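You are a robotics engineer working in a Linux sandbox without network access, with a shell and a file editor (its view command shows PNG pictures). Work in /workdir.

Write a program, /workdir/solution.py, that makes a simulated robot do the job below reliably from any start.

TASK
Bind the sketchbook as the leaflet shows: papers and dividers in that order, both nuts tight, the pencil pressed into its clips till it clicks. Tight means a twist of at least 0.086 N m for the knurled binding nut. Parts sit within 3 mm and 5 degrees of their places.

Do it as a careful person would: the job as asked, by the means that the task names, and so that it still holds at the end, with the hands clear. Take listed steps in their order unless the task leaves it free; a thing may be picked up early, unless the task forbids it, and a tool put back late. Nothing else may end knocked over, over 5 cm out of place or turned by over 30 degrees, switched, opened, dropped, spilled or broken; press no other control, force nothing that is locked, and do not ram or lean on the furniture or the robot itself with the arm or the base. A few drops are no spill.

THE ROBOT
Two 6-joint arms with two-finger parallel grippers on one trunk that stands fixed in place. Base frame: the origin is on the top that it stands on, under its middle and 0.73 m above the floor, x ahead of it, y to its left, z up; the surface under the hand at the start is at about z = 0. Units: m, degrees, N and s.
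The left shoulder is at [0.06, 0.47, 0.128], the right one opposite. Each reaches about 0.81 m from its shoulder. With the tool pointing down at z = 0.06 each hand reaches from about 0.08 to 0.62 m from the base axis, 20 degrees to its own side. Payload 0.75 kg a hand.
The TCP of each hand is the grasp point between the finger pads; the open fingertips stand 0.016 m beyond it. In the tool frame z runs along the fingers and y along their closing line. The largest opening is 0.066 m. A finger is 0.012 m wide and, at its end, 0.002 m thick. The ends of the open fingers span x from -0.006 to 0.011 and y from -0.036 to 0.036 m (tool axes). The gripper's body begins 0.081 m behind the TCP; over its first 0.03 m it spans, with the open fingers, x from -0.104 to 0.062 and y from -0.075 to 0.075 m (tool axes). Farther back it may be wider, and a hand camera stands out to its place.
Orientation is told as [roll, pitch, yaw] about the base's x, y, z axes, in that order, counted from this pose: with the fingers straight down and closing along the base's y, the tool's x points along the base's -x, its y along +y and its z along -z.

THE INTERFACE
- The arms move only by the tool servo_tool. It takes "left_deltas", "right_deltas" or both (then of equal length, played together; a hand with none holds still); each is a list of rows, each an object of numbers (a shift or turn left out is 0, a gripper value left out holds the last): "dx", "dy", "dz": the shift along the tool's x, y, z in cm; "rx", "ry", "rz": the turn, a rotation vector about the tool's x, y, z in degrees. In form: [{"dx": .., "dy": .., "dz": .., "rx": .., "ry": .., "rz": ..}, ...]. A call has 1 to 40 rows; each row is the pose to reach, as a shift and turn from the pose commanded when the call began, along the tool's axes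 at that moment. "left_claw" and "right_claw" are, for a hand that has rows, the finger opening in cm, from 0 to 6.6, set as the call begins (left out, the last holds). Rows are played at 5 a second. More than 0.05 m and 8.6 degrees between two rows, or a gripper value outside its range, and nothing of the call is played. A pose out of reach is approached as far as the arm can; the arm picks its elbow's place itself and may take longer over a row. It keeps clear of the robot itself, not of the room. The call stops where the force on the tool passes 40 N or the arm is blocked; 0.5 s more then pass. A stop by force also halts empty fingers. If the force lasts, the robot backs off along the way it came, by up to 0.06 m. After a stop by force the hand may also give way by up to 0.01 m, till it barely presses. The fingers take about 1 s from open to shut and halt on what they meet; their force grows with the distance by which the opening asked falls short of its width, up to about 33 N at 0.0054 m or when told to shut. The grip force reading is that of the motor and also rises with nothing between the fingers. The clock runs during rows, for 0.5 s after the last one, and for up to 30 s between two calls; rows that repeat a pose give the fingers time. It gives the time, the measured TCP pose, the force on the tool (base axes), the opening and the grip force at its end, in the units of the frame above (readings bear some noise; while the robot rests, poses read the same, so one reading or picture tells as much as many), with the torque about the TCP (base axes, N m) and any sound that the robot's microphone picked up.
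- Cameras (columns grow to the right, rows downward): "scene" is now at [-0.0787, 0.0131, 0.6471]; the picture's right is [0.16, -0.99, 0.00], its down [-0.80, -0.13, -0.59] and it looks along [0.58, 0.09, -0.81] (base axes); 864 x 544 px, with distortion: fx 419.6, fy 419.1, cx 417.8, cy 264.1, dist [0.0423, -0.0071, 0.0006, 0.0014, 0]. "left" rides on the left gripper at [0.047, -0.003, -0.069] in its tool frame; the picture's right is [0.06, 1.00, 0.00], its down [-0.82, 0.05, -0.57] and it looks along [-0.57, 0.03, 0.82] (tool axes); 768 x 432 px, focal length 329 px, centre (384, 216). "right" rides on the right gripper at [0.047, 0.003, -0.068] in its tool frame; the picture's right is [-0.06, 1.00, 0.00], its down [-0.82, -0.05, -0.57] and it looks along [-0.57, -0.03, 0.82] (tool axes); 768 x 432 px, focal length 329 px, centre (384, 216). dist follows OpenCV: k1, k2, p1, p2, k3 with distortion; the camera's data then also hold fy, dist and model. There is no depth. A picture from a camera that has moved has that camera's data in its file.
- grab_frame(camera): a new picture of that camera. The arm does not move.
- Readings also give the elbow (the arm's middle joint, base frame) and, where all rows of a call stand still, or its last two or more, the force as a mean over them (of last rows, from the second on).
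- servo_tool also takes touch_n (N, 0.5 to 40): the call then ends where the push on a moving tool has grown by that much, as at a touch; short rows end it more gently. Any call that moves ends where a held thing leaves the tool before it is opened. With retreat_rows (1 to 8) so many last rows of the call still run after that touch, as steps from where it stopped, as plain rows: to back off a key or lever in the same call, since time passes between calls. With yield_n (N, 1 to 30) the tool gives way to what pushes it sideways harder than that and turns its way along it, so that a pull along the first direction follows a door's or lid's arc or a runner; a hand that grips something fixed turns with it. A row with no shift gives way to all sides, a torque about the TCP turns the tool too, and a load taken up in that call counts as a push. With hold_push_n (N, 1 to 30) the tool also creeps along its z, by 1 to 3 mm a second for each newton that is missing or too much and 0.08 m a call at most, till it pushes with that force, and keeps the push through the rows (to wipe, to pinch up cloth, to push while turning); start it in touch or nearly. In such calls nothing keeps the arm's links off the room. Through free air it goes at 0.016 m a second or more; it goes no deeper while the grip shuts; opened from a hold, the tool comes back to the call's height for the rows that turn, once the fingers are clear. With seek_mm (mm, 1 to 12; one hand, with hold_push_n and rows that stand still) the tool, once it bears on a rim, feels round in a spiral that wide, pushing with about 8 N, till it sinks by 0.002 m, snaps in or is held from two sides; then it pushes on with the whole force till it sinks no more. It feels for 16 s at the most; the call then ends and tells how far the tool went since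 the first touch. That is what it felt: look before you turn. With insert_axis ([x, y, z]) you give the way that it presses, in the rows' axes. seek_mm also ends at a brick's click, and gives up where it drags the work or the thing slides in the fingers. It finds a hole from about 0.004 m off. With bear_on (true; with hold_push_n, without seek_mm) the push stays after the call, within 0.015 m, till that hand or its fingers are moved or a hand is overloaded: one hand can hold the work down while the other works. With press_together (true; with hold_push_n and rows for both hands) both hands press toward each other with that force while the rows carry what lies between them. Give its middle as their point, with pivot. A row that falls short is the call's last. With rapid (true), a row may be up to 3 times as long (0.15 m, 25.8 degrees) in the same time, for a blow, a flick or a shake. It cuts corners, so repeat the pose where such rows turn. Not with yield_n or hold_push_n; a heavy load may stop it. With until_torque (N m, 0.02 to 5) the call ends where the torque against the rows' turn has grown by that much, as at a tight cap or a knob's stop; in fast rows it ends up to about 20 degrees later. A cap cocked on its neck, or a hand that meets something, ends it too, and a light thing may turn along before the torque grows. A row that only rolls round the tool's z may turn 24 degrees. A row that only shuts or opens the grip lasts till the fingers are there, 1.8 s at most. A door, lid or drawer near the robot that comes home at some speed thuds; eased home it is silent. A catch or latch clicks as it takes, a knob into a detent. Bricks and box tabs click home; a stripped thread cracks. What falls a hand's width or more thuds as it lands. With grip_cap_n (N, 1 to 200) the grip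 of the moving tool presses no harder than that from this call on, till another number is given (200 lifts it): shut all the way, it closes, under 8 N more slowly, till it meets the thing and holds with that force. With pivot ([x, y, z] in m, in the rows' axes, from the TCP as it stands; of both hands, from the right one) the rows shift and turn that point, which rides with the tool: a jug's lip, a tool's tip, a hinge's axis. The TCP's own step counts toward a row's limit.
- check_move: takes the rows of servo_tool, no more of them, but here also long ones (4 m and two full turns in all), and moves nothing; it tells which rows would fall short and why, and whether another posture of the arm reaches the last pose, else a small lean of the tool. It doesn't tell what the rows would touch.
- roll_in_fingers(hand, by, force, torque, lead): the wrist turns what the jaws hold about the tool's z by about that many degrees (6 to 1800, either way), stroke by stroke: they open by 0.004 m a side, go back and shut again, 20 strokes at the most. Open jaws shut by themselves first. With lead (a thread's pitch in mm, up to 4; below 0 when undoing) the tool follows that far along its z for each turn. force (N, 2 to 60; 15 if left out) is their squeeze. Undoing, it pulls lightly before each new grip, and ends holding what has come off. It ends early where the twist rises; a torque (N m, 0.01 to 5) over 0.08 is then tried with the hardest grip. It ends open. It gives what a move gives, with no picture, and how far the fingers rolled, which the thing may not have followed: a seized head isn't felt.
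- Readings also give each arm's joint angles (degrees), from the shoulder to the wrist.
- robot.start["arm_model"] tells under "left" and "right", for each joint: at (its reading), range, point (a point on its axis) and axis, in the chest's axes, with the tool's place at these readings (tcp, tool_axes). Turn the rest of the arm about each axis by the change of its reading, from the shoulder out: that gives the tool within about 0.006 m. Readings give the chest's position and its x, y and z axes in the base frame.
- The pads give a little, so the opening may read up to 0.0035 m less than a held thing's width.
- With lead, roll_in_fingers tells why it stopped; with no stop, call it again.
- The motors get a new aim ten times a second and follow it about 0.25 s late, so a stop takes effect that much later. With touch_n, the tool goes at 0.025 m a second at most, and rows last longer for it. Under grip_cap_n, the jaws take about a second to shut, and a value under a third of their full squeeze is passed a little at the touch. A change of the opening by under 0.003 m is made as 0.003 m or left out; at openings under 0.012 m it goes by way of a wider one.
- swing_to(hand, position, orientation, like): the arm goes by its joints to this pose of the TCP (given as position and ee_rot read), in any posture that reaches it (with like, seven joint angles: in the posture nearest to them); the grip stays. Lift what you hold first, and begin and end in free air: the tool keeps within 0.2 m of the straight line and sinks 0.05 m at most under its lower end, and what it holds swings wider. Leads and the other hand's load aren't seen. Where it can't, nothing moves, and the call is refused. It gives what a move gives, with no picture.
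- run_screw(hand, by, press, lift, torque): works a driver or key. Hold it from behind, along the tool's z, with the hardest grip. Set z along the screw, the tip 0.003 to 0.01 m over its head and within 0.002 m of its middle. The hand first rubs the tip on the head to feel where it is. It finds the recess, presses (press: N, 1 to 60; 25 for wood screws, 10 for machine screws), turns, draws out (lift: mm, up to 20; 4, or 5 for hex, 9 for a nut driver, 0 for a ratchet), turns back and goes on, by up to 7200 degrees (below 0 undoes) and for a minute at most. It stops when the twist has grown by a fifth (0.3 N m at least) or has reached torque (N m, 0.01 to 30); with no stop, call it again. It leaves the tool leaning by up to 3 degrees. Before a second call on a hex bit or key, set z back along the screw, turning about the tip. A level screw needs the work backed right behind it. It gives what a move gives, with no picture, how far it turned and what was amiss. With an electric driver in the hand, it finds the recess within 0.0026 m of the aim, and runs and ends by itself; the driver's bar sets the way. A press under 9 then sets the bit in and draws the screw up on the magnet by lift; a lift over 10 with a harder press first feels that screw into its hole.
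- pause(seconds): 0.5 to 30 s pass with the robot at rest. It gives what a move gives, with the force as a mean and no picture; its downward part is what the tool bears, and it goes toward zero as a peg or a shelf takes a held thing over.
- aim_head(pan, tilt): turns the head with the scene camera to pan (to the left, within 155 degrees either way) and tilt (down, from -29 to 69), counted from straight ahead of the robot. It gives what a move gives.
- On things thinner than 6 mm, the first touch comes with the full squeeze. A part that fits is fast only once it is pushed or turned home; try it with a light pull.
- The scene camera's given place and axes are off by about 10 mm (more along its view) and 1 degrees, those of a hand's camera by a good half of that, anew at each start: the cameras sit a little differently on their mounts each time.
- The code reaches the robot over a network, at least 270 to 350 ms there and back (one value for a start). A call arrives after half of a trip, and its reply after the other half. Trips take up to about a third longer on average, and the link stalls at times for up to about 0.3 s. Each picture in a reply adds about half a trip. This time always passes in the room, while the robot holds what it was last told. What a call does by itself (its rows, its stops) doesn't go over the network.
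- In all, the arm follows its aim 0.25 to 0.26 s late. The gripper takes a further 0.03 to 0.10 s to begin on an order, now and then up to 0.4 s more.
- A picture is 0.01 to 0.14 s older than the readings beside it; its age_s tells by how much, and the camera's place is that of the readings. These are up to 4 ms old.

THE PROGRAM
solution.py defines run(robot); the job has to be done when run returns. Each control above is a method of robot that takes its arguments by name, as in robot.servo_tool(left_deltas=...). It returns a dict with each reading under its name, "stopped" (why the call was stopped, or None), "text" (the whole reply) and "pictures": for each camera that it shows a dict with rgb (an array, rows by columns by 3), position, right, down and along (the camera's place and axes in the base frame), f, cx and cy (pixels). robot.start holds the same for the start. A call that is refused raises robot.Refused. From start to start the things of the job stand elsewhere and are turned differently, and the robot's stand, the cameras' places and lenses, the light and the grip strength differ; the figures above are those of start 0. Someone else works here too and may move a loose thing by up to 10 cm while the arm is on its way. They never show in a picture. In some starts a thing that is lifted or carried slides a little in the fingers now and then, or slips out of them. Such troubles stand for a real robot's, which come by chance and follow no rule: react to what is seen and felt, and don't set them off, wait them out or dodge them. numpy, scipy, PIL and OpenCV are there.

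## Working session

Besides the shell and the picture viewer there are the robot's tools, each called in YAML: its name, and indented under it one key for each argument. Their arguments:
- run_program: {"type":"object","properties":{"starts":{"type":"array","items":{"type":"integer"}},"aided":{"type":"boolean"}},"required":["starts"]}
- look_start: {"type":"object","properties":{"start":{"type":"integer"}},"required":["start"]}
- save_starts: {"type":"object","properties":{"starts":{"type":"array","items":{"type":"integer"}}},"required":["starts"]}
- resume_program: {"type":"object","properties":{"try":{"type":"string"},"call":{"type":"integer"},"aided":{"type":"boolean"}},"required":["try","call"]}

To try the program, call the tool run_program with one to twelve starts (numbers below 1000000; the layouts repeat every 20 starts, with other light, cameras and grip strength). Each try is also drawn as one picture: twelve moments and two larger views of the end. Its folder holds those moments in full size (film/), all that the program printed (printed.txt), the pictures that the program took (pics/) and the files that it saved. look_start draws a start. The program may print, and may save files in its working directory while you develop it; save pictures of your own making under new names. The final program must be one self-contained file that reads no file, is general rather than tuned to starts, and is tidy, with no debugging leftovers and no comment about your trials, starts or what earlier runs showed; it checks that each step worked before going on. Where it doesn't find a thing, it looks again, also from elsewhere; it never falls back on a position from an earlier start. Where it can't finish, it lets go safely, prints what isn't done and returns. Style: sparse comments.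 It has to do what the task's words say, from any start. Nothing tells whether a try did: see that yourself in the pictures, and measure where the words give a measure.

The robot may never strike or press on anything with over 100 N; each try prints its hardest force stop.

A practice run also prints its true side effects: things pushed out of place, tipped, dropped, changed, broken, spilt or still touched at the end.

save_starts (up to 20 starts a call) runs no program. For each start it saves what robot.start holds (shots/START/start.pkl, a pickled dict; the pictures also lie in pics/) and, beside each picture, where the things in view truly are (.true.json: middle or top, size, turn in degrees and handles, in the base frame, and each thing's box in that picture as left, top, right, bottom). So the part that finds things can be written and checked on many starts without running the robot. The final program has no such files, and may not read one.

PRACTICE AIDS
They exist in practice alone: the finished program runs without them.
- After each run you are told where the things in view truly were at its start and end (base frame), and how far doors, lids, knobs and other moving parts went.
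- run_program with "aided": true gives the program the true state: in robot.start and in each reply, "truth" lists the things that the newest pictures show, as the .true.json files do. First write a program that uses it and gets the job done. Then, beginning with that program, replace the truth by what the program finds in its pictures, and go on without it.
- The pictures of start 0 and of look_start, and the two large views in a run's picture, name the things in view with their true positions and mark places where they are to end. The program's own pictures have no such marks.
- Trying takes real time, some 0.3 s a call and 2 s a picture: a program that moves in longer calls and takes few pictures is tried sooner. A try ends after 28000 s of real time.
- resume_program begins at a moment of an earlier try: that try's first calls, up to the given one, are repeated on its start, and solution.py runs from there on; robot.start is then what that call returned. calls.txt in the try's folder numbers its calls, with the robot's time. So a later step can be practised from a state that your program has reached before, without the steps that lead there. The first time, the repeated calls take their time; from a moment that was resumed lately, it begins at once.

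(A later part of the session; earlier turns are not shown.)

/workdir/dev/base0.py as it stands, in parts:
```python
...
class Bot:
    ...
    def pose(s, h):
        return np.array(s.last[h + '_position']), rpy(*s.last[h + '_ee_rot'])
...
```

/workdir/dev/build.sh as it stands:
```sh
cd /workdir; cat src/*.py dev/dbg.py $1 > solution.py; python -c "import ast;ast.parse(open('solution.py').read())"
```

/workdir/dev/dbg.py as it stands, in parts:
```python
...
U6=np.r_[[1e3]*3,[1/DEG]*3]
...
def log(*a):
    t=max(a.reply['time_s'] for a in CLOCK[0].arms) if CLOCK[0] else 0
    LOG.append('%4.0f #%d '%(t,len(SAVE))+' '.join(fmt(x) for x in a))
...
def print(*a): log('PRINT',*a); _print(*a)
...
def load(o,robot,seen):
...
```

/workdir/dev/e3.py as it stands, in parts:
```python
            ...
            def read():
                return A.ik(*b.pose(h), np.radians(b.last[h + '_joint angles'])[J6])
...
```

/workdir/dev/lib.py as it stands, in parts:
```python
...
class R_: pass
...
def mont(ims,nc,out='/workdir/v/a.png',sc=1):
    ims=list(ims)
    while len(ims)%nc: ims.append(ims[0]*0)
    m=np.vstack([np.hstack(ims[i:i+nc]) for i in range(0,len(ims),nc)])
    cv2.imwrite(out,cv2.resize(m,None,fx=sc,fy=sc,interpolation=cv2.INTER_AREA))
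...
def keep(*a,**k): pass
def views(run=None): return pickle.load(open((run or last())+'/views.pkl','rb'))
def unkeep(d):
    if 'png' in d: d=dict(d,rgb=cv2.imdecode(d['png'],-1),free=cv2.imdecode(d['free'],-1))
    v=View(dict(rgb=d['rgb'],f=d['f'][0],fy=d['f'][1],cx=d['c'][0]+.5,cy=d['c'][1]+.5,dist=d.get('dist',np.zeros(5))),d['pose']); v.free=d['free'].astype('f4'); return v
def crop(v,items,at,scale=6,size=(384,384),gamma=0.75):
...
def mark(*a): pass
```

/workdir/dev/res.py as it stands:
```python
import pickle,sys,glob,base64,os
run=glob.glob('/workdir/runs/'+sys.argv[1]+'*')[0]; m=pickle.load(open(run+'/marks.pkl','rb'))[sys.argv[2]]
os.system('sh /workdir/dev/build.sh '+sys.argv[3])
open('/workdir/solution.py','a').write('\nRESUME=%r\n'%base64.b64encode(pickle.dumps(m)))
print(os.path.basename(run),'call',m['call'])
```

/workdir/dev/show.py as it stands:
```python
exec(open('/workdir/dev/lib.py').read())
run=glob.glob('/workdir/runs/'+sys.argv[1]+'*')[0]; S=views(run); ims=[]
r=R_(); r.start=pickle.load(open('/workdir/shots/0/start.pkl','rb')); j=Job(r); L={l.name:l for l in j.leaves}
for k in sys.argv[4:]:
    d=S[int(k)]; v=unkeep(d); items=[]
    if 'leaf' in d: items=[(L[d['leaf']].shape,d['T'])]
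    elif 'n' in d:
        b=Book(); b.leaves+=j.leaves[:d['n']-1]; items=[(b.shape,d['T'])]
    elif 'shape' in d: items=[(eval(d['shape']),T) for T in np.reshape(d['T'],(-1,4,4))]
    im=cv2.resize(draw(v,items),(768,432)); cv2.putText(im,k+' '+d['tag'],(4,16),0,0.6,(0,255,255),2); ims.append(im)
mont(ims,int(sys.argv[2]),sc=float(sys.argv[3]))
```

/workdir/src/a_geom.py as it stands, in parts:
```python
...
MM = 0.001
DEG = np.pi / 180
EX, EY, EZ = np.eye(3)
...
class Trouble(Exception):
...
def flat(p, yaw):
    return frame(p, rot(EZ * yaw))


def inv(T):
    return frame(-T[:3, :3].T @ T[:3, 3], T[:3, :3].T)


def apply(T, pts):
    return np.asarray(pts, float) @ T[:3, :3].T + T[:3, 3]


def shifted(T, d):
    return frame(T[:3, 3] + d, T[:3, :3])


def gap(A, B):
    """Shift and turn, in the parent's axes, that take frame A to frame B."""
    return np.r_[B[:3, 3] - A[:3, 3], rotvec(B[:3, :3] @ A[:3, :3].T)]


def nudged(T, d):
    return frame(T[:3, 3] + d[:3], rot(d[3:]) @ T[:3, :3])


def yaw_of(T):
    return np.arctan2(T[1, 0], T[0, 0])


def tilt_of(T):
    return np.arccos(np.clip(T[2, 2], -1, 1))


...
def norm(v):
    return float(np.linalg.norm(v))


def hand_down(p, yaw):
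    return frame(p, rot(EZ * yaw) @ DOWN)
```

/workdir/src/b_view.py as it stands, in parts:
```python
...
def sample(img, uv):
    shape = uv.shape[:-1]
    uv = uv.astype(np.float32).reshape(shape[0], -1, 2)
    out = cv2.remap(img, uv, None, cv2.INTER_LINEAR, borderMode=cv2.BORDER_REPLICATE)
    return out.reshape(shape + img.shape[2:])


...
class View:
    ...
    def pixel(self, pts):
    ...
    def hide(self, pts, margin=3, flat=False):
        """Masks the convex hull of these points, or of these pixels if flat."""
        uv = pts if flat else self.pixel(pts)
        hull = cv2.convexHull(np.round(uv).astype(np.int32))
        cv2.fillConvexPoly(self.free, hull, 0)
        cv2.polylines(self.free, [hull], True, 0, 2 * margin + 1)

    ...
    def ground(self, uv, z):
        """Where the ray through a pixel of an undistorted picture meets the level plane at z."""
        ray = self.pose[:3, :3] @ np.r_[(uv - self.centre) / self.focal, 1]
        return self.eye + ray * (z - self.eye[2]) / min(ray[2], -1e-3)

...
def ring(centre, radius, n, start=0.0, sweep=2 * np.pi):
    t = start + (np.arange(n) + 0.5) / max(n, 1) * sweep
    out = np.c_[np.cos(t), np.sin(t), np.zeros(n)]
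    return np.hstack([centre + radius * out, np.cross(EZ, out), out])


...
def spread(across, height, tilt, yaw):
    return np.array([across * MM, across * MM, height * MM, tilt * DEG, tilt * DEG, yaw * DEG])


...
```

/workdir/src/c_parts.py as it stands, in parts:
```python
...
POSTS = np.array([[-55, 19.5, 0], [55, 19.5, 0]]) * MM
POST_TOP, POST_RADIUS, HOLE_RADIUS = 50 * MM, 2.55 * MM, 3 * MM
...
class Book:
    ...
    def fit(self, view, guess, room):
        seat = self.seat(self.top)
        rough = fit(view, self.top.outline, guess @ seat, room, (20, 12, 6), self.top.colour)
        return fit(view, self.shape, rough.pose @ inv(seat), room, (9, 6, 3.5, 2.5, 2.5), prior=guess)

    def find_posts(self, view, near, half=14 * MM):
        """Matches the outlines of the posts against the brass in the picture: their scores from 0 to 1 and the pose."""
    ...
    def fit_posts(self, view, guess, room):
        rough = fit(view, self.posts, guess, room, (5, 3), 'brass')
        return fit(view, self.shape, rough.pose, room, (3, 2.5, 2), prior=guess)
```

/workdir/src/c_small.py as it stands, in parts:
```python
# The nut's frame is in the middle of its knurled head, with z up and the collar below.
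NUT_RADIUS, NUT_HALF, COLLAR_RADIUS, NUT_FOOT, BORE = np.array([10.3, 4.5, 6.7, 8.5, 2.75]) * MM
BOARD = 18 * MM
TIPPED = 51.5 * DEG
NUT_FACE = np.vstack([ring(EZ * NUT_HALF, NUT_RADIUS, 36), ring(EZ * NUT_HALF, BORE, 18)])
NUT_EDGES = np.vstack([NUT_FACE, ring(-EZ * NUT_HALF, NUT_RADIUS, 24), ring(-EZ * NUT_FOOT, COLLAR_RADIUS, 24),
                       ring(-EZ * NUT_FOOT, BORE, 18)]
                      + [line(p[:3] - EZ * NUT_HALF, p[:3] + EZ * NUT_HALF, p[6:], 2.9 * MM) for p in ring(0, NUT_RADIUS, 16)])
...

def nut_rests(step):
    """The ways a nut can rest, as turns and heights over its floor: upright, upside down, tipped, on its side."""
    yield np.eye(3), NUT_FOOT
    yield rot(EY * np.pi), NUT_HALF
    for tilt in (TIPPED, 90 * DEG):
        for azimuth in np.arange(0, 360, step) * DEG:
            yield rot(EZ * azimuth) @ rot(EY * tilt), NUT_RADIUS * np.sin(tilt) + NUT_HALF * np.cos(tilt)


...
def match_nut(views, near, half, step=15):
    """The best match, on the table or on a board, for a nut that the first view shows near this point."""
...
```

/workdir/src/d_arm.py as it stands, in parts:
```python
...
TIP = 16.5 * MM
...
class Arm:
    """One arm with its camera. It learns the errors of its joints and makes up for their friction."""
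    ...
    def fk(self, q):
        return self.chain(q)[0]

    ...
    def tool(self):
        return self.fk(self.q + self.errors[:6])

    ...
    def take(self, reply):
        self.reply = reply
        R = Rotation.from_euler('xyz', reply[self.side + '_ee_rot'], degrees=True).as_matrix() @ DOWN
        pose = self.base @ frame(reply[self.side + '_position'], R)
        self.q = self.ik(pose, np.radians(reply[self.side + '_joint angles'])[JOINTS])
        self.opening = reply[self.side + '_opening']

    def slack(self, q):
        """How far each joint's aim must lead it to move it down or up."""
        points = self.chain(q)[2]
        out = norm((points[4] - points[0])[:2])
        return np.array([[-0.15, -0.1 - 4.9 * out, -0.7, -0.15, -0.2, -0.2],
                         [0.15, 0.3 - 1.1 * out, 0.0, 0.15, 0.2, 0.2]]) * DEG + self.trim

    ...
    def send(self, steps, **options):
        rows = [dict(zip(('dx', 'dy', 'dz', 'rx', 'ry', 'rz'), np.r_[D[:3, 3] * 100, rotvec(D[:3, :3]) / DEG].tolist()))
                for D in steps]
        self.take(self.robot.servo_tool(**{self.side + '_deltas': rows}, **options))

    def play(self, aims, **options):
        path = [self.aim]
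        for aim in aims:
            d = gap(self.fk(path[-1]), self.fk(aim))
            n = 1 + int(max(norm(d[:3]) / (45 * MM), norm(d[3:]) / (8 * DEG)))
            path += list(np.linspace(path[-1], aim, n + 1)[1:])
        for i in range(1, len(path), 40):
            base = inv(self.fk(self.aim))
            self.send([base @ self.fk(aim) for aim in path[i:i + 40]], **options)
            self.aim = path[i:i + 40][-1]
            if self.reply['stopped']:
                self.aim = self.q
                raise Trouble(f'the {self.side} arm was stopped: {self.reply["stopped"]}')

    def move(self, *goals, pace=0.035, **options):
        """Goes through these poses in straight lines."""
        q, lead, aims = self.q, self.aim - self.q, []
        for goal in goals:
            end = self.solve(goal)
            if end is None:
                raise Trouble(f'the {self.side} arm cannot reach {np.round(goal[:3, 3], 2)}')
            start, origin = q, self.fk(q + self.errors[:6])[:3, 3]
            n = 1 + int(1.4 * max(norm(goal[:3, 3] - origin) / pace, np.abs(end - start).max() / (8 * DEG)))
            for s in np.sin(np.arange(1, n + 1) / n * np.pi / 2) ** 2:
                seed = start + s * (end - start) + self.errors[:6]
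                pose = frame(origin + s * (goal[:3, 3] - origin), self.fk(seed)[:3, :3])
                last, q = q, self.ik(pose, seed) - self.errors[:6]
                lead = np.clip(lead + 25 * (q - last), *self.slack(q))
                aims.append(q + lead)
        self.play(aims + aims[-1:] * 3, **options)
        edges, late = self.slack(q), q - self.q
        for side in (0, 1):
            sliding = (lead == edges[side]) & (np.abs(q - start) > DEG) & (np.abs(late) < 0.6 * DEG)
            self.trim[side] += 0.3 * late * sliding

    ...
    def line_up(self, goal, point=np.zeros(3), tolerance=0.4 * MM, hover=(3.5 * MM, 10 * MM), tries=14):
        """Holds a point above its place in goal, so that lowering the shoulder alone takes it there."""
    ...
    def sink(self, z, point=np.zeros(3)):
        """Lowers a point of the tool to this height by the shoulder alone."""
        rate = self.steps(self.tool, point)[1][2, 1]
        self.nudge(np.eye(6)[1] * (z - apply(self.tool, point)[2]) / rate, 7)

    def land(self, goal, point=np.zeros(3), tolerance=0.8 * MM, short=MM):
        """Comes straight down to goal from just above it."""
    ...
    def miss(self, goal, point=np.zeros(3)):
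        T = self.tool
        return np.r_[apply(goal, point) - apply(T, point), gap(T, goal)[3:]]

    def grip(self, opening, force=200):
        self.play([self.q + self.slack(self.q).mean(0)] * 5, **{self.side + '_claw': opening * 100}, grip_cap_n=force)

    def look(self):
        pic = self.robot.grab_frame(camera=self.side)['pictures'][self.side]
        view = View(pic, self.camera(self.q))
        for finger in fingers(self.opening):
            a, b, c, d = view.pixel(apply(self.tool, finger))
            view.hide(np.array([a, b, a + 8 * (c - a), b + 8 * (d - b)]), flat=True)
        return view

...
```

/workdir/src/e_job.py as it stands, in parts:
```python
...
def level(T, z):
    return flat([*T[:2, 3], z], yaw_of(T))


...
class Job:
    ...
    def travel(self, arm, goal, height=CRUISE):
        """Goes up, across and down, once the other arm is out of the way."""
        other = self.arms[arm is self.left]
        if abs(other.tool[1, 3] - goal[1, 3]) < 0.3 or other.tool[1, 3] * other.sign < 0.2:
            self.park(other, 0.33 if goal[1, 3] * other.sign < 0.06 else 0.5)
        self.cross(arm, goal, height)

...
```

```bash
cd /workdir && cat runs/016_start2/log.txt | cut -c1-900; python dev/show.py 016_start2 2 0.8 2 3 4 5 6 7
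```

```text
 522 #0 nut 0.57 [256.0 190.0 26.5] 0.00
 525 #0 fit 0.63 [256.0 189.7 27.2]
 540 #1 at [0.15 -0.26 -0.31 0.16 -0.04 -0.02]
 542 #1 opening 19.60
 544 #1 held 0.65 [0.08 0.03 10.2] [0.07 0.45 -57.3]
 552 #2 held 0.67 [0.60 -0.07 9.32] [-0.35 0.77 -57.3]
 552 #3 posts [0.99 0.58] 0.96 [-0.45 1.19 0.24 -0.18 0.65 -0.01]
 556 #4 lined True [1.01 0.56 6.08]
 558 #4 down [1.03 -0.27 0.16] [-5.80 11.6 3.80]
 560 #4 down [1.74 -0.18 -1.24] [-1.40 2.90 9.20]
 560 #4 held 0.33 [1.46 0.19 7.66] [0.43 1.03 -57.3]
 560 #5 seen [1.74 -0.18 -1.24]
 560 #5 MARK on call 325
 590 #5 ['time_s: 590.2', 'left_position: [0.2451, 0.0885, 0.0629]', 'left_ee_rot: [3.1, -3.1, 149.1]', 'left_force: [-2.9, 2.8, -0.4]', 'left_torque: [-0.06, -0.17, 0.01]', 'left_opening: 0.02', 'left_grasp_force: 15.4', 'left_joint angles: [62.1, 19.6, 0.0, 95.9, 4.6, 65.7, -150.7]', 'left_elbow: [0.133, 0.3319, 0.3911]', 'fingers rolled: 192.0', 'strokes: 5', 'stopped: the arm has no room for the strokes'] ['stopped', 'text', 'time_s', 'chest position', 'chest axes', 'head pan, tilt', 'fingers rolled', 'strokes', 'pictures']
 590 #5 [0.52 1.86 -5.58]
 590 #5 held 1.00 [-0.03 0.25 10.8] [-2.07 0.86 -57.3]
 590 #6 seen [0.52 1.86 -5.58]
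 681 #6 ['time_s: 680.8', 'left_position: [0.2395, 0.0836, 0.0529]', 'left_ee_rot: [2.3, -2.0, 139.6]', 'left_force: [0.6, -1.0, 0.8]', 'left_mean force: [0.33, -1.6, 1.63]', 'left_torque: [0.21, 0.1, 0.0]', 'left_opening: 0.0656', 'left_grasp_force: 0.1', 'left_joint angles: [63.7, 20.7, 0.0, 96.1, 3.2, 64.2, -158.1]', 'left_elbow: [0.1319, 0.3251, 0.3881]', 'fingers rolled: 192.0', 'strokes: 4'] ['stopped', 'text', 'time_s', 'chest position', 'chest axes', 'head pan, tilt', 'fingers rolled', 'strokes', 'pictures']
 681 #6 [5.96 -3.30 -15.3]
 681 #6 held 0.22 [-0.31 0.11 11.3] [-2.28 0.66 -57.2]
 681 #7 seen [5.96 -3.30 -15.3]
 700 #7 ['time_s: 699.5', 'left_position: [0.2419, 0.0827, 0.0534]', 'left_ee_rot: [0.3, -2.6, -169.4]', 'left_force: [-0.6, 4.0, 2.2]', 'left_mean force: [-1.08, 2.35, 2.26]', 'left_torque: [-0.26, -0.05, 0.0]', 'left_opening: 0.0', 'left_grasp_force: 12.2', 'left_joint angles: [63.6, 20.6, 0.0, 96.1, 2.9, 63.7, -107.1]', 'left_elbow: [0.1319, 0.3251, 0.3881]', 'fingers rolled: 0.0', 'strokes: 0', 'stopped: the grip shut on nothing'] ['stopped', 'text', 'time_s', 'chest position', 'chest axes', 'head pan, tilt', 'fingers rolled', 'strokes', 'pictures']
 700 #7 [6.41 -0.78 -14.7]
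 700 #7 held 0.00 [-0.31 0.11 11.3] [-2.28 0.66 -57.2]
 700 #8 seen [6.41 -0.78 -14.7]
```

View /workdir/v/a.png

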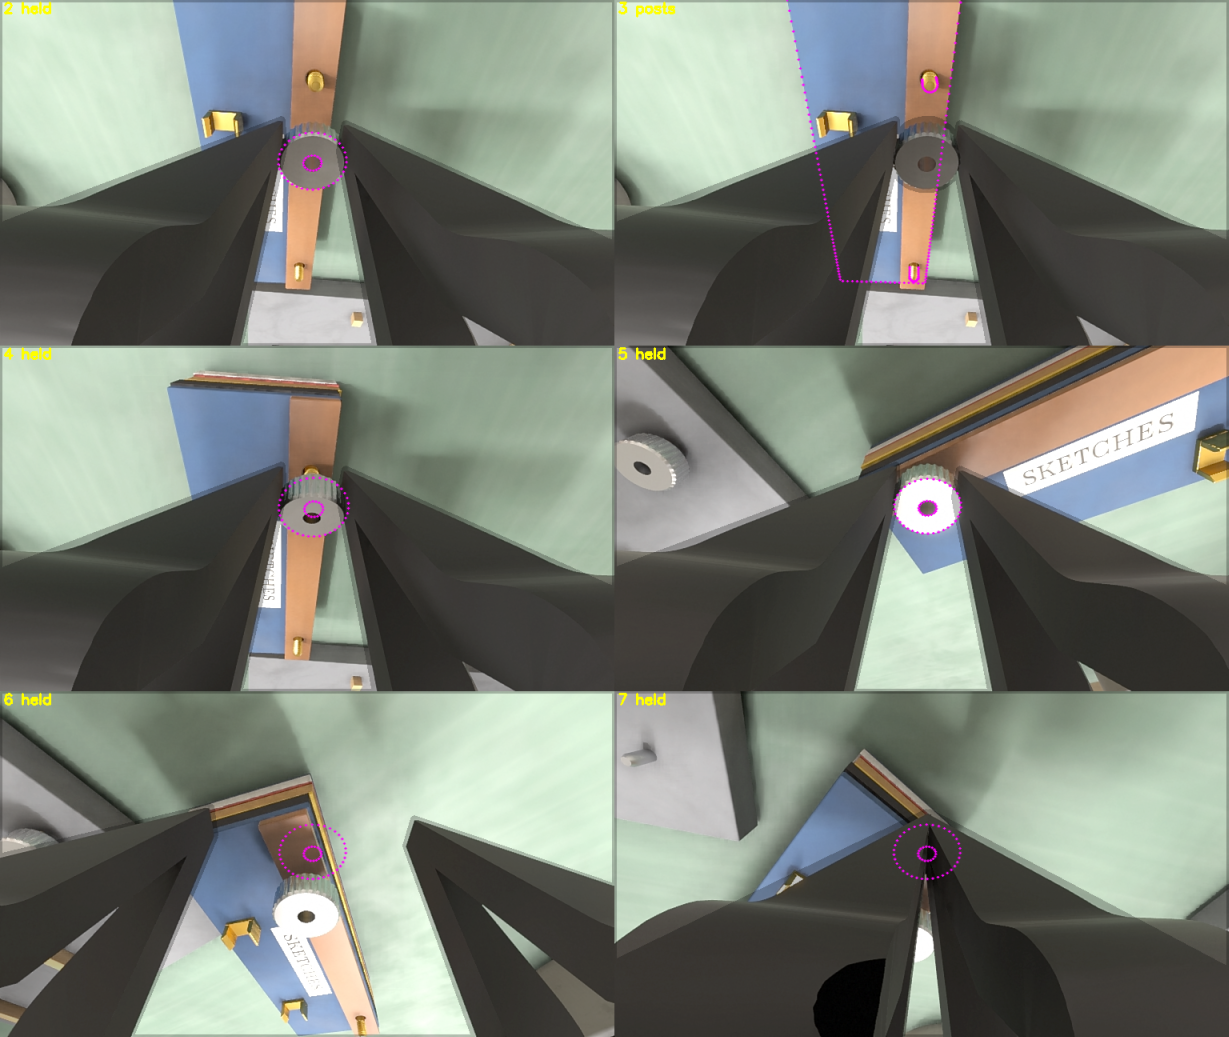

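```bash
cd /workdir && cat > dev/t14.py <<'E'
exec(open('/workdir/dev/lib.py').read())
S=views('/workdir/runs/016_start2'); ims=[]
for k in (0,1,2,4,5,6):
    d=S[k]; v=unkeep(d); at=d['T'][:3,3]-(EZ*0 if k!=6 else 0)
    if k==6: at=v.ground(np.array([385,275.]),0.055)
    ims.append(crop(v,[],at,4,(480,480),0.6))
mont(ims,3)
E
python dev/t14.py
```

```text
(no output)
```

View /workdir/v/a.png

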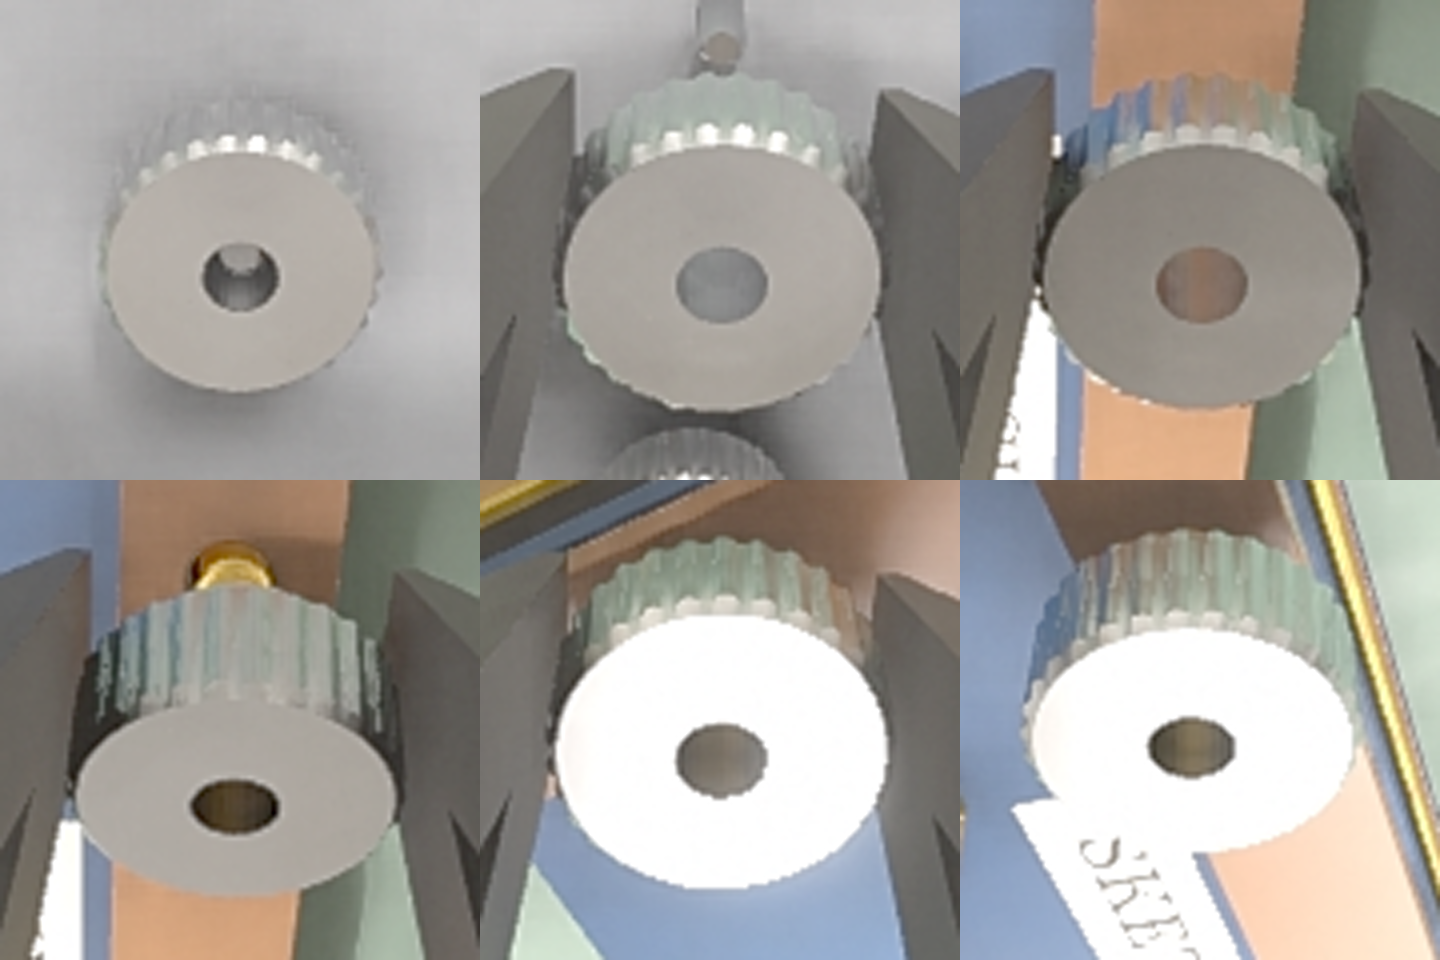

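```bash
cd /workdir && cat > dev/t15.py <<'E'
exec(open('/workdir/dev/lib.py').read())
r=R_(); r.start=pickle.load(open('/workdir/shots/0/start.pkl','rb')); a=Arm(r,'left'); print(a.limits.T/DEG, a.axes[5]@a.home[:3,2])
def radii(v,T,r0):
    rows=ring(EZ*NUT_HALF,r0,48); s=np.arange(-1.5,1.5,0.05)*MM
    P=apply(T,rows[:,None,:3]+s[None,:,None]*rows[:,None,6:]); pr=sample(v.rgb,v.pixel(P)).mean(2)**2.2
    g=np.abs(gaussian_filter1d(pr,3,axis=1,order=1)); k=np.argmax(g,1); return r0+s[k],g.max(1)
for i in (1,5,7,8,10,14,18,19):
    run=f'/workdir/runs/013_start{i}'; S=views(run); N=[d for d in S if d['tag']=='nut']
    for k in (0,3):
        V=[unkeep(d) for d in N[k:k+3]]; sc,T=match_nut([V[0],V[2]],N[k]['p'],10*MM)
        if tilt_of(T)>0.1 or sc<0.4: continue
        o=[]
        for v in V:
            F=np.vstack([ring(EZ*NUT_HALF,10*MM,36),ring(EZ*NUT_HALF,2.9*MM,18)])
            f=fit(v,lambda e:F,T,spread(5,0.01,0.01,0.001),(8,4,2.5,2)); g=fit(v,lambda e:F,f.pose,spread(5,3,0.01,0.001),(4,2.5,2))
            o.append('R %.2f b %.2f sh %.2f dz %.1f xy %s br %d|'%(np.median(radii(v,f.pose,10*MM)[0])*1e3,np.median(radii(v,f.pose,2.9*MM)[0])*1e3,f.share,(g.pose[2,3]-T[2,3])*1e3,np.round((f.pose[:2,3]-T[:2,3])*1e3,1),sample(v.rgb,v.pixel(apply(f.pose,[[0,0.006,NUT_HALF]]))).mean()))
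        print(i,k,'%.0f'%(T[2,3]*1e3),*o)
E
python dev/t15.py
```

```text
[[-175. -104.    2. -175. -105. -175.]
 [ 175.   70.  178.  175.  126.  175.]] -0.9999996788405259
1 0 26 R 10.05 b 2.95 sh 0.93 dz -1.4 xy [ 0.5 -0.2] br 103| R 10.05 b 2.95 sh 0.98 dz -0.3 xy [ 0.8 -0.1] br 100| R 10.45 b 2.95 sh 0.78 dz -0.7 xy [-0.3  0.8] br 96|
5 0 9 R 9.80 b 2.85 sh 1.00 dz -2.3 xy [-0. -0.] br 137| R 9.88 b 2.90 sh 0.93 dz -1.5 xy [-0.1 -0.3] br 133| R 9.90 b 2.85 sh 0.89 dz -1.9 xy [-0.2  0.1] br 99|
5 3 26 R 9.85 b 2.90 sh 1.00 dz -1.9 xy [0.5 0. ] br 133| R 9.90 b 2.90 sh 0.87 dz -1.7 xy [ 0.4 -0.1] br 117| R 10.35 b 2.88 sh 0.78 dz -2.3 xy [0.  0.4] br 96|
7 0 9 R 9.90 b 2.90 sh 0.94 dz -1.7 xy [0.1 0.2] br 144| R 9.90 b 2.90 sh 0.96 dz -1.0 xy [-0.1  0.1] br 134| R 9.85 b 2.90 sh 0.91 dz -1.5 xy [-0.5  0.6] br 110|
7 3 9 R 9.85 b 2.83 sh 1.00 dz -2.3 xy [-0.1  0.1] br 228| R 9.95 b 2.83 sh 0.91 dz -2.5 xy [-0.2 -0.3] br 126| R 9.98 b 2.85 sh 0.91 dz -2.3 xy [-0.1 -0.3] br 222|
8 0 26 R 10.08 b 2.90 sh 0.74 dz -2.9 xy [0.2 0. ] br 110| R 9.95 b 2.90 sh 0.94 dz -1.4 xy [0.8 0.5] br 106| R 10.28 b 2.90 sh 0.70 dz 3.7 xy [0.3 0.9] br 83|
10 0 9 R 9.88 b 2.85 sh 0.81 dz -3.0 xy [0.1 0.1] br 156| R 9.85 b 2.90 sh 0.87 dz -1.9 xy [0.2 0.1] br 130| R 10.03 b 2.85 sh 0.78 dz -2.1 xy [0.5 0.4] br 123|
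14 3 9 R 10.08 b 2.95 sh 0.89 dz 0.1 xy [0.1 0.2] br 74| R 10.15 b 2.95 sh 0.94 dz 0.8 xy [0.3 0.7] br 80| R 10.10 b 2.95 sh 0.87 dz 0.4 xy [0.1 0.4] br 69|
18 0 9 R 9.80 b 2.90 sh 0.81 dz -3.3 xy [0.1 0.3] br 139| R 9.80 b 2.88 sh 0.85 dz -2.0 xy [0.  0.4] br 141| R 9.75 b 2.85 sh 0.78 dz -2.5 xy [-0.   0.5] br 117|
18 3 9 R 9.95 b 2.90 sh 0.85 dz 0.5 xy [0.3 0.2] br 86| R 9.95 b 2.88 sh 0.81 dz -0.9 xy [-0.2  0.5] br 87| R 9.95 b 2.90 sh 0.81 dz -1.4 xy [-0.3  0.5] br 74|
19 0 9 R 9.90 b 2.88 sh 0.81 dz -1.8 xy [0.6 0.1] br 135| R 9.90 b 2.85 sh 0.91 dz -1.8 xy [0.1 0.3] br 146| R 10.20 b 2.83 sh 0.67 dz 1.4 xy [-0.1  0.5] br 130|
```

```bash
cd /workdir && python - <<'E'
p='src/c_small.py'; s=open(p).read()
s=s.replace("np.array([10.3, 4.5, 6.7, 8.5, 2.75]) * MM","np.array([10.3, 4.5, 6.7, 8.5, 2.88]) * MM")
s=s.replace("NUT_FACE = np.vstack([ring(EZ * NUT_HALF, NUT_RADIUS, 36), ring(EZ * NUT_HALF, BORE, 18)])","NUT_FACE = np.vstack([ring(EZ * NUT_HALF, 9.9 * MM, 36), ring(EZ * NUT_HALF, BORE, 24)])")
s=s.replace("def nut_rests(step):","""def fit_nut(view, guesses, room):
    return max((fit(view, lambda eye: NUT_FACE, T, room, (8, 4, 2.5, 2)) for T in guesses), key=lambda found: found.hits)


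def nut_rests(step):""")
open(p,'w').write(s+'\n')
p='src/d_arm.py'; s=open(p).read()
s=s.replace("""            n = 1 + int(max(norm(d[:3]) / (45 * MM), norm(d[3:]) / (8 * DEG)))
""","""            pure_roll = not np.any(aim[:5] - path[-1][:5])
            n = 1 + int(max(norm(d[:3]) / (45 * MM), norm(d[3:]) / ((20 if pure_roll else 8) * DEG)))
""")
open(p,'w').write(s)
E
cat > dev/x3.py <<'E'
def resumed(self):
    a=self.left; book=self.book; robot=self.robot
    a.take(robot.start)
    p=np.array([0.255,0.18,BOARD+NUT_FOOT]); yaw=0
    self.travel(a,hand_down(p+EZ*0.06,yaw)); v=a.look()
    sc,T=match_nut([v],p,20*MM); log('nut',sc,T[:3,3]*1e3,tilt_of(T)/DEG)
    T=flat(v.ground(v.pixel(T[:3,3]),BOARD+NUT_FOOT),0)
    a.move(hand_down(T[:3,3]+EZ*0.03,yaw)); v=a.look()
    f=fit_nut(v,[T],spread(5,0.5,0.3,0.001)); T=f.pose; log('fit',f.share,T[:3,3]*1e3); keep('nut',v,T=T,shape='lambda e:NUT_FACE')
    goal=hand_down(T[:3,3]+EZ*(TIP-NUT_FOOT+2.5*MM),yaw)
    a.grip(36*MM); a.land(goal,tolerance=0.5*MM,short=0.5*MM); log('at',a.miss(goal)*U6)
    held=inv(a.tool)@T; held[1,3]=0
    a.grip(0); log('opening',a.opening*1e3,a.reply['left_grasp_force'],held[:3,3]*1e3)
    a.move(shifted(a.tool,EZ*0.03),pace=0.01)
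    def see(held,hz=0.7):
        v=a.look(); f=fit_nut(v,[a.tool@nudged(held,np.r_[0,0,0,0,t*DEG,0]) for t in (0,-20,20)],spread(2,hz,8,0.001)); held=inv(a.tool)@f.pose
        log('held',f.share,held[:3,3]*1e3,held[:2,2]/DEG,'z',f.pose[2,3]*1e3-8.5); keep('held',v,T=f.pose,shape='lambda e:NUT_FACE')
        v.hide(apply(f.pose,NUT_EDGES[:,:3])); return v,held
    v,held=see(held)
    post=POSTS[0]; yaw=yaw_of(book.pose)
    def over(z,back=0):
        G=hand_down([0,0,0],yaw)
        return shifted(G,apply(book.pose,post+[back,0,POST_TOP+z])-apply(G@held,-EZ*NUT_FOOT))
    self.travel(a,over(8*MM,10*MM),0.09)
    for k in range(3):
        a.move(over(8*MM,10*MM),pace=0.01)
        v,held=see(held)
        score,guess=book.find_posts(v,book.pose); found=book.fit_posts(v,guess,spread(10,0.7,0.4,4))
        log('posts',score,found.share,gap(book.pose,found.pose)*U6); keep('posts',v,T=found.pose,n=8)
        L=level(found.pose,0); book.pose=shifted(L,apply(found.pose,post+EZ*POST_TOP)-apply(L,post+EZ*POST_TOP))
        foot=apply(held,-EZ*NUT_FOOT)
        off=lambda:(apply(inv(book.pose)@a.tool,foot)-post-EZ*POST_TOP)*1e3
        a.move(over(6*MM),pace=0.01); ok=a.line_up(over(0),foot,0.3*MM,(2.5*MM,8*MM)); log('lined',ok,off())
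        a.sink(apply(over(-4*MM),foot)[2],foot); log('down',off(),a.reply['left_force'])
        v,held=see(held); foot=apply(held,-EZ*NUT_FOOT); log('seen',off())
        if off()[2]<-1.5: break
        a.move(shifted(a.tool,EZ*10*MM),pace=0.01)
    self.held=held; mark(self,'on')
    for k in range(2):
        a.sink(apply(over(-8*MM),foot)[2],foot); log('down',off(),a.reply['left_force'])
    v,held=see(held,2)
    def roll(to,**o):
        aim=a.q+a.slack(a.q).mean(0); end=aim.copy(); end[5]=to; a.play([aim,end,end],**o)
        log('roll',(a.aim-a.q)/DEG,a.q[5]/DEG,a.reply['left_torque'],a.reply['left_force'],off(),a.opening*1e3)
    for k in range(4):
        roll(-120*DEG)
        a.grip(34*MM); v,held=see(held,3); roll(120*DEG); v,held=see(held,3); a.grip(0,15)
    mark(self,'rolled')
E
python dev/res.py 014_start2 stacked dev/x3.py
```

```text
014_start2 call 300
```

resume_program:
  try: "014_start2"
  call: 300

```text
start 2: the program crashed; ended at 579 s after 40 calls; force stops 0; side effects: none; picture: runs/017_start2/film.png
truly, at the start (base frame, m): back cover middle [0.319, -0.018, 0.025], turned -166.0 degrees; white paper block middle [0.344, 0.305, 0.03], turned -90.0 degrees; red divider card middle [0.32, -0.248, 0.027], turned -95.0 degrees; brown paper block middle [0.431, 0.305, 0.03], turned -90.0 degrees; yellow divider card middle [0.233, -0.24, 0.027], turned -95.0 degrees; black paper block middle [0.257, 0.305, 0.03], turned -90.0 degrees; front cover middle [0.407, -0.256, 0.033], turned -95.0 degrees; walnut spine strip middle [0.332, -0.124, 0.028], turned -5.0 degrees; knurled binding nut middle [0.245, 0.18, 0.025], turned -90.0 degrees; knurled binding nut middle [0.3, 0.18, 0.025], turned -90.0 degrees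; orange pocket pencil middle [0.405, 0.18, 0.029], turned 0.0 degrees; cover parts board middle [0.328, -0.22, 0.016], turned -95.0 degrees; paper parts board middle [0.35, 0.275, 0.016], turned -90.0 degrees; leaflet middle [0.618, -0.011, 0.133], turned -90.0 degrees
truly, at the end (base frame, m): back cover middle [0.226, 0.033, 0.025], turned -92.0 degrees; white paper block middle [0.226, 0.033, 0.008], turned -92.0 degrees; red divider card middle [0.226, 0.029, 0.013], turned -92.0 degrees; brown paper block middle [0.227, 0.033, 0.018], turned -92.0 degrees; yellow divider card middle [0.226, 0.029, 0.023], turned -92.0 degrees; black paper block middle [0.226, 0.033, 0.028], turned -91.0 degrees; front cover middle [0.226, 0.032, 0.039], turned -91.0 degrees; walnut spine strip middle [0.245, 0.032, 0.038], turned 89.0 degrees; knurled binding nut middle [0.247, 0.087, 0.051], turned 89.0 degrees; knurled binding nut middle [0.3, 0.18, 0.025], turned -90.0 degrees; paper parts board middle [0.35, 0.275, 0.016], turned -90.0 degrees; cover parts board middle [0.328, -0.22, 0.016], turned -95.0 degrees; leaflet middle [0.618, -0.011, 0.133], turned -90.0 degrees
Traceback (most recent call last):
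  File "solution.py", line 1078, in run
    job=CLOCK[0]=load(m['state'],robot,{}); resumed(job)
                                            ~~~~~~~^^^^^
  File "solution.py", line 1130, in resumed
    a.grip(34*MM); v,held=see(held,3); roll(120*DEG); v,held=see(held,3); a.grip(0,15)
                                       ~~~~^^^^^^^^^
  File "solution.py", line 1126, in roll
    aim=a.q+a.slack(a.q).mean(0); end=aim.copy(); end[5]=to; a.play([aim,end,end],**o)
                                                             ~~~~~~^^^^^^^^^^^^^^^^^^^
  File "solution.py", line 1039, in play
    try: _play(self,aims,**k)
         ~~~~~^^^^^^^^^^^^^^^
  File "solution.py", line 638, in play
    self.send([base @ self.fk(aim) for aim in path[i:i + 40]], **options)
    ~~~~~~~~~^^^^^^^^^^^^^^^^^^^^^^^^^^^^^^^^^^^^^^^^^^^^^^^^^^^^^^^^^^^^
  File "solution.py", line 627, in send
    self.take(self.robot.servo_tool(**{self.side + '_deltas': rows}, **options))
              ~~~~~~~~~~~~~~~~~~~~~^^^^^^^^^^^^^^^^^^^^^^^^^^^^^^^^^^^^^^^^^^^^
  File "solution.py", line 1049, in call
    CALLS[0]+=1; r=f(**k)
                   ~^^^^^
Refused: row 2 steps farther than a row can; nothing moved
```

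```bash
cd /workdir && cat $(ls -d runs/* | tail -1)/log.txt | cut -c1-200
```

```text
 522 #0 nut 0.62 [256.0 190.0 26.5] 0.00
 525 #0 fit 0.97 [257.1 189.7 26.2]
 537 #1 at [0.10 -0.02 -0.12 0.66 -0.26 -0.42]
 539 #1 opening 19.60 25.90 [-0.15 0.00 10.6]
 541 #1 held 0.96 [0.42 0.08 10.4] [0.02 -0.04] z 50.42
 549 #2 held 0.98 [0.37 0.11 10.5] [0.35 -0.34] z 57.47
 549 #3 posts [0.97 0.60] 0.91 [-0.71 0.87 -0.04 -0.09 0.99 0.00]
 566 #4 lined True [0.36 0.52 3.92]
 568 #4 down [-0.71 -0.57 -5.00] [-4.50 9.10 -1.90]
 568 #4 held 1.00 [0.35 0.20 10.6] [0.13 -1.30] z 44.46
 568 #5 seen [-0.72 -0.35 -5.07]
 568 #5 MARK on call 333
 571 #5 down [-0.52 -0.25 -5.27] [0.30 1.10 8.10]
 573 #5 down [-0.32 -0.15 -5.27] [-3.10 8.50 6.20]
 573 #5 held 1.00 [0.13 0.19 10.9] [0.64 -1.16] z 43.96
 576 #6 roll [0.03 -1.25 -0.26 -0.05 -0.13 -0.18] -119.82 [0.28 0.07 0.02] [1.10 -4.90 -0.70] [0.37 -0.14 -5.19] 19.60
 578 #6 held 1.00 [0.78 -0.17 10.6] [-0.92 -0.17] z 44.33
Traceback (most recent call last):
  File "solution.py", line 1078, in run
    job=CLOCK[0]=load(m['state'],robot,{}); resumed(job)
                                            ~~~~~~~^^^^^
  File "solution.py", line 1130, in resumed
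    a.grip(34*MM); v,held=see(held,3); roll(120*DEG); v,held=see(held,3); a.grip(0,15)
                                       ~~~~^^^^^^^^^
  File "solution.py", line 1126, in roll
    aim=a.q+a.slack(a.q).mean(0); end=aim.copy(); end[5]=to; a.play([aim,end,end],**o)
                                                             ~~~~~~^^^^^^^^^^^^^^^^^^^
  File "solution.py", line 1039, in play
    try: _play(self,aims,**k)
         ~~~~~^^^^^^^^^^^^^^^
  File "solution.py", line 638, in play
    self.send([base @ self.fk(aim) for aim in path[i:i + 40]], **options)
    ~~~~~~~~~^^^^^^^^^^^^^^^^^^^^^^^^^^^^^^^^^^^^^^^^^^^^^^^^^^^^^^^^^^^^
  File "solution.py", line 627, in send
    self.take(self.robot.servo_tool(**{self.side + '_deltas': rows}, **options))
              ~~~~~~~~~~~~~~~~~~~~~^^^^^^^^^^^^^^^^^^^^^^^^^^^^^^^^^^^^^^^^^^^^
  File "solution.py", line 1049, in call
    CALLS[0]+=1; r=f(**k)
                   ~^^^^^
Refused: row 2 steps farther than a row can; nothing moved
```

```bash
cd /workdir && head -2 runs/017_start2/calls.txt; tail -2 runs/017_start2/calls.txt; python - <<'E'
p='src/d_arm.py'; s=open(p).read()
old=s[s.index("    def play(self, aims"):s.index("    def move(self")]
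new='''    def play(self, aims, **options):
        path = [self.aim]
        for aim in aims:
            d, turn = gap(self.fk(path[-1]), self.fk(aim)), aim - path[-1]
            n = max(norm(d[:3]) / (45 * MM), norm(d[3:]) / (8 * DEG)) if turn[:5].any() else abs(turn[5]) / (20 * DEG)
            path += list(np.linspace(path[-1], aim, int(n) + 2)[1:])
        for i in range(1, len(path), 40):
            base = inv(self.fk(self.aim))
            self.send([base @ self.fk(aim) for aim in path[i:i + 40]], **options)
            self.aim = path[i:i + 40][-1]
            if self.reply['stopped']:
                self.aim = self.q
                raise Trouble(f'the {self.side} arm was stopped: {self.reply["stopped"]}')

'''
s=s.replace(old,new); open(p,'w').write(s)
E
cat > dev/x4.py <<'E'
def resumed(self):
    a=self.left; book=self.book; robot=self.robot; held=self.held; post=POSTS[0]
    a.take(robot.start)
    def see(held,hz=0.7):
        v=a.look(); f=fit_nut(v,[a.tool@held],spread(2,hz,3,0.001)); held=inv(a.tool)@f.pose
        log('held',f.share,held[:3,3]*1e3,held[:2,2]/DEG,'z',f.pose[2,3]*1e3-8.5); keep('held',v,T=f.pose,shape='lambda e:NUT_FACE')
        return v,held
    off=lambda:(apply(inv(book.pose),a.tool[:3,3])-post-EZ*POST_TOP)*1e3
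    def roll(to,**o):
        aim=a.q+a.slack(a.q).mean(0); end=aim.copy(); end[5]=to; a.play([aim,end,end,end],**o)
        log('roll',(a.aim-a.q)[5]/DEG,a.q[5]/DEG,a.reply['left_torque'],a.reply['left_force'],off(),a.opening*1e3)
    for k in range(11):
        roll(-120*DEG)
        a.grip(34*MM); roll(120*DEG); v,held=see(held,3); a.grip(0,15)
        mark(self,'s%d'%k)
E
python dev/res.py 017_start2 on dev/x4.py
```

```text
1 2.4 s swing_to
2 2.7 s grab_frame
338 577.8 s servo_tool
339 578.1 s grab_frame
017_start2 call 333
```

resume_program:
  try: "017_start2"
  call: 333

```text
start 2: the program crashed; ended at 662 s after 40 calls; force stops 0; side effects: book nut0 is still touched; picture: runs/018_start2/film.png
truly, at the start (base frame, m): back cover middle [0.319, -0.018, 0.025], turned -166.0 degrees; white paper block middle [0.344, 0.305, 0.03], turned -90.0 degrees; red divider card middle [0.32, -0.248, 0.027], turned -95.0 degrees; brown paper block middle [0.431, 0.305, 0.03], turned -90.0 degrees; yellow divider card middle [0.233, -0.24, 0.027], turned -95.0 degrees; black paper block middle [0.257, 0.305, 0.03], turned -90.0 degrees; front cover middle [0.407, -0.256, 0.033], turned -95.0 degrees; walnut spine strip middle [0.332, -0.124, 0.028], turned -5.0 degrees; knurled binding nut middle [0.245, 0.18, 0.025], turned -90.0 degrees; knurled binding nut middle [0.3, 0.18, 0.025], turned -90.0 degrees; orange pocket pencil middle [0.405, 0.18, 0.029], turned 0.0 degrees; cover parts board middle [0.328, -0.22, 0.016], turned -95.0 degrees; paper parts board middle [0.35, 0.275, 0.016], turned -90.0 degrees; leaflet middle [0.618, -0.011, 0.133], turned -90.0 degrees
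truly, at the end (base frame, m): back cover middle [0.22, 0.026, 0.025], turned -93.0 degrees; white paper block middle [0.219, 0.026, 0.008], turned -93.0 degrees; red divider card middle [0.22, 0.022, 0.013], turned -93.0 degrees; brown paper block middle [0.22, 0.026, 0.018], turned -93.0 degrees; yellow divider card middle [0.22, 0.022, 0.023], turned -93.0 degrees; black paper block middle [0.219, 0.026, 0.028], turned -93.0 degrees; front cover middle [0.219, 0.025, 0.039], turned -93.0 degrees; walnut spine strip middle [0.238, 0.025, 0.038], turned 87.0 degrees; knurled binding nut middle [0.242, 0.08, 0.047], turned -132.0 degrees; knurled binding nut middle [0.3, 0.18, 0.025], turned -90.0 degrees; orange pocket pencil middle [0.405, 0.18, 0.029], turned 0.0 degrees; paper parts board middle [0.35, 0.275, 0.016], turned -90.0 degrees; cover parts board middle [0.328, -0.22, 0.016], turned -95.0 degrees; leaflet middle [0.618, -0.011, 0.133], turned -90.0 degrees
Traceback (most recent call last):
  File "solution.py", line 1077, in run
    job=CLOCK[0]=load(m['state'],robot,{}); resumed(job)
                                            ~~~~~~~^^^^^
  File "solution.py", line 1096, in resumed
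    a.grip(34*MM); roll(120*DEG); v,held=see(held,3); a.grip(0,15)
                                                      ~~~~~~^^^^^^
  File "solution.py", line 716, in grip
    self.play([self.q + self.slack(self.q).mean(0)] * 5, **{self.side + '_claw': opening * 100}, grip_cap_n=force)
    ~~~~~~~~~^^^^^^^^^^^^^^^^^^^^^^^^^^^^^^^^^^^^^^^^^^^^^^^^^^^^^^^^^^^^^^^^^^^^^^^^^^^^^^^^^^^^^^^^^^^^^^^^^^^^^
  File "solution.py", line 1038, in play
    try: _play(self,aims,**k)
         ~~~~~^^^^^^^^^^^^^^^
  File "solution.py", line 641, in play
    raise Trouble(f'the {self.side} arm was stopped: {self.reply["stopped"]}')
<run_path>.Trouble: the left arm was stopped: stopped in row 5 (left hand): the held thing left the tool; the commanded pose is now the measured one
```

```bash
cd /workdir && cat $(ls -d runs/* | tail -1)/log.txt | grep -v MARK | cut -c1-200 | head -60
```

```text
 571 #0 roll -0.15 -119.85 [0.39 0.29 0.02] [4.50 -7.50 1.50] [-0.46 0.11 14.0] 19.60
 577 #0 roll 0.16 119.84 [-0.06 -0.02 -0.02] [-1.00 0.90 -1.50] [0.53 -0.01 14.5] 33.60
 577 #0 held 0.98 [-1.72 -0.32 11.2] [-0.10 1.06] z 44.31
 583 #1 roll -0.16 -119.84 [0.20 0.02 0.02] [0.00 -3.10 0.10] [0.81 -0.43 14.6] 20.00
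 589 #1 roll 0.27 119.73 [-0.07 -0.10 -0.06] [1.60 -0.30 -1.50] [1.61 -0.15 14.9] 34.00
 589 #1 held 0.93 [-0.49 1.95 12.5] [0.56 1.28] z 43.46
 595 #2 roll -0.32 -119.68 [-0.01 0.09 0.10] [0.00 1.10 0.30] [2.19 -0.66 15.5] 20.00
 601 #2 roll 0.27 119.73 [-0.37 -0.21 0.00] [-2.20 4.70 -3.40] [2.57 -1.07 15.9] 33.60
 601 #2 held 0.97 [-0.93 0.53 13.9] [0.71 1.03] z 43.07
 607 #3 roll -0.20 -119.80 [0.32 0.05 -0.03] [1.30 -1.70 0.50] [2.57 -1.48 16.0] 20.00
 612 #3 roll 0.27 119.73 [-0.40 -0.19 0.02] [-2.90 3.20 -3.60] [3.58 -1.48 16.5] 33.60
 612 #3 held 0.93 [-1.10 0.99 15.0] [1.18 0.36] z 42.52
 618 #4 roll -0.09 -119.91 [-0.32 -0.26 0.09] [-1.30 2.10 -0.50] [4.25 -1.59 17.1] 20.00
 624 #4 roll 0.14 119.86 [-0.07 -0.01 0.00] [1.00 -0.30 -1.70] [4.95 -1.50 17.9] 34.00
 624 #4 held 0.93 [-0.94 1.44 16.8] [1.77 -0.03] z 42.11
 630 #5 roll -0.25 -119.75 [-0.32 -0.24 0.10] [-4.10 5.50 0.10] [4.84 -1.50 18.4] 20.00
 636 #5 roll 0.38 119.62 [0.03 0.04 -0.01] [0.00 -0.70 -1.50] [5.23 -1.59 18.9] 34.00
 636 #5 held 0.90 [-1.03 0.52 18.8] [2.61 -0.33] z 41.17
 642 #6 roll -0.11 -119.89 [0.45 0.17 -0.05] [4.10 -7.10 0.70] [5.34 -1.60 19.2] 20.00
 648 #6 roll 0.47 119.53 [0.03 -0.08 -0.09] [1.40 -1.90 -1.00] [5.91 -2.03 19.6] 34.00
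 648 #6 held 0.88 [-1.47 0.31 19.6] [2.44 -0.19] z 41.04
 654 #7 roll -0.17 -119.83 [0.13 -0.07 -0.03] [3.50 -5.20 -0.90] [6.42 -1.94 19.9] 20.00
 660 #7 roll 0.44 119.56 [0.04 -0.08 -0.06] [0.40 -1.70 -1.60] [7.06 -2.04 20.0] 33.60
 660 #7 held 0.30 [-1.18 0.75 20.0] [2.87 0.74] z 40.96
Traceback (most recent call last):
  File "solution.py", line 1077, in run
    job=CLOCK[0]=load(m['state'],robot,{}); resumed(job)
                                            ~~~~~~~^^^^^
  File "solution.py", line 1096, in resumed
    a.grip(34*MM); roll(120*DEG); v,held=see(held,3); a.grip(0,15)
                                                      ~~~~~~^^^^^^
  File "solution.py", line 716, in grip
    self.play([self.q + self.slack(self.q).mean(0)] * 5, **{self.side + '_claw': opening * 100}, grip_cap_n=force)
    ~~~~~~~~~^^^^^^^^^^^^^^^^^^^^^^^^^^^^^^^^^^^^^^^^^^^^^^^^^^^^^^^^^^^^^^^^^^^^^^^^^^^^^^^^^^^^^^^^^^^^^^^^^^^^^
  File "solution.py", line 1038, in play
    try: _play(self,aims,**k)
         ~~~~~^^^^^^^^^^^^^^^
  File "solution.py", line 641, in play
    raise Trouble(f'the {self.side} arm was stopped: {self.reply["stopped"]}')
<run_path>.Trouble: the left arm was stopped: stopped in row 5 (left hand): the held thing left the tool; the commanded pose is now the measured one
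```

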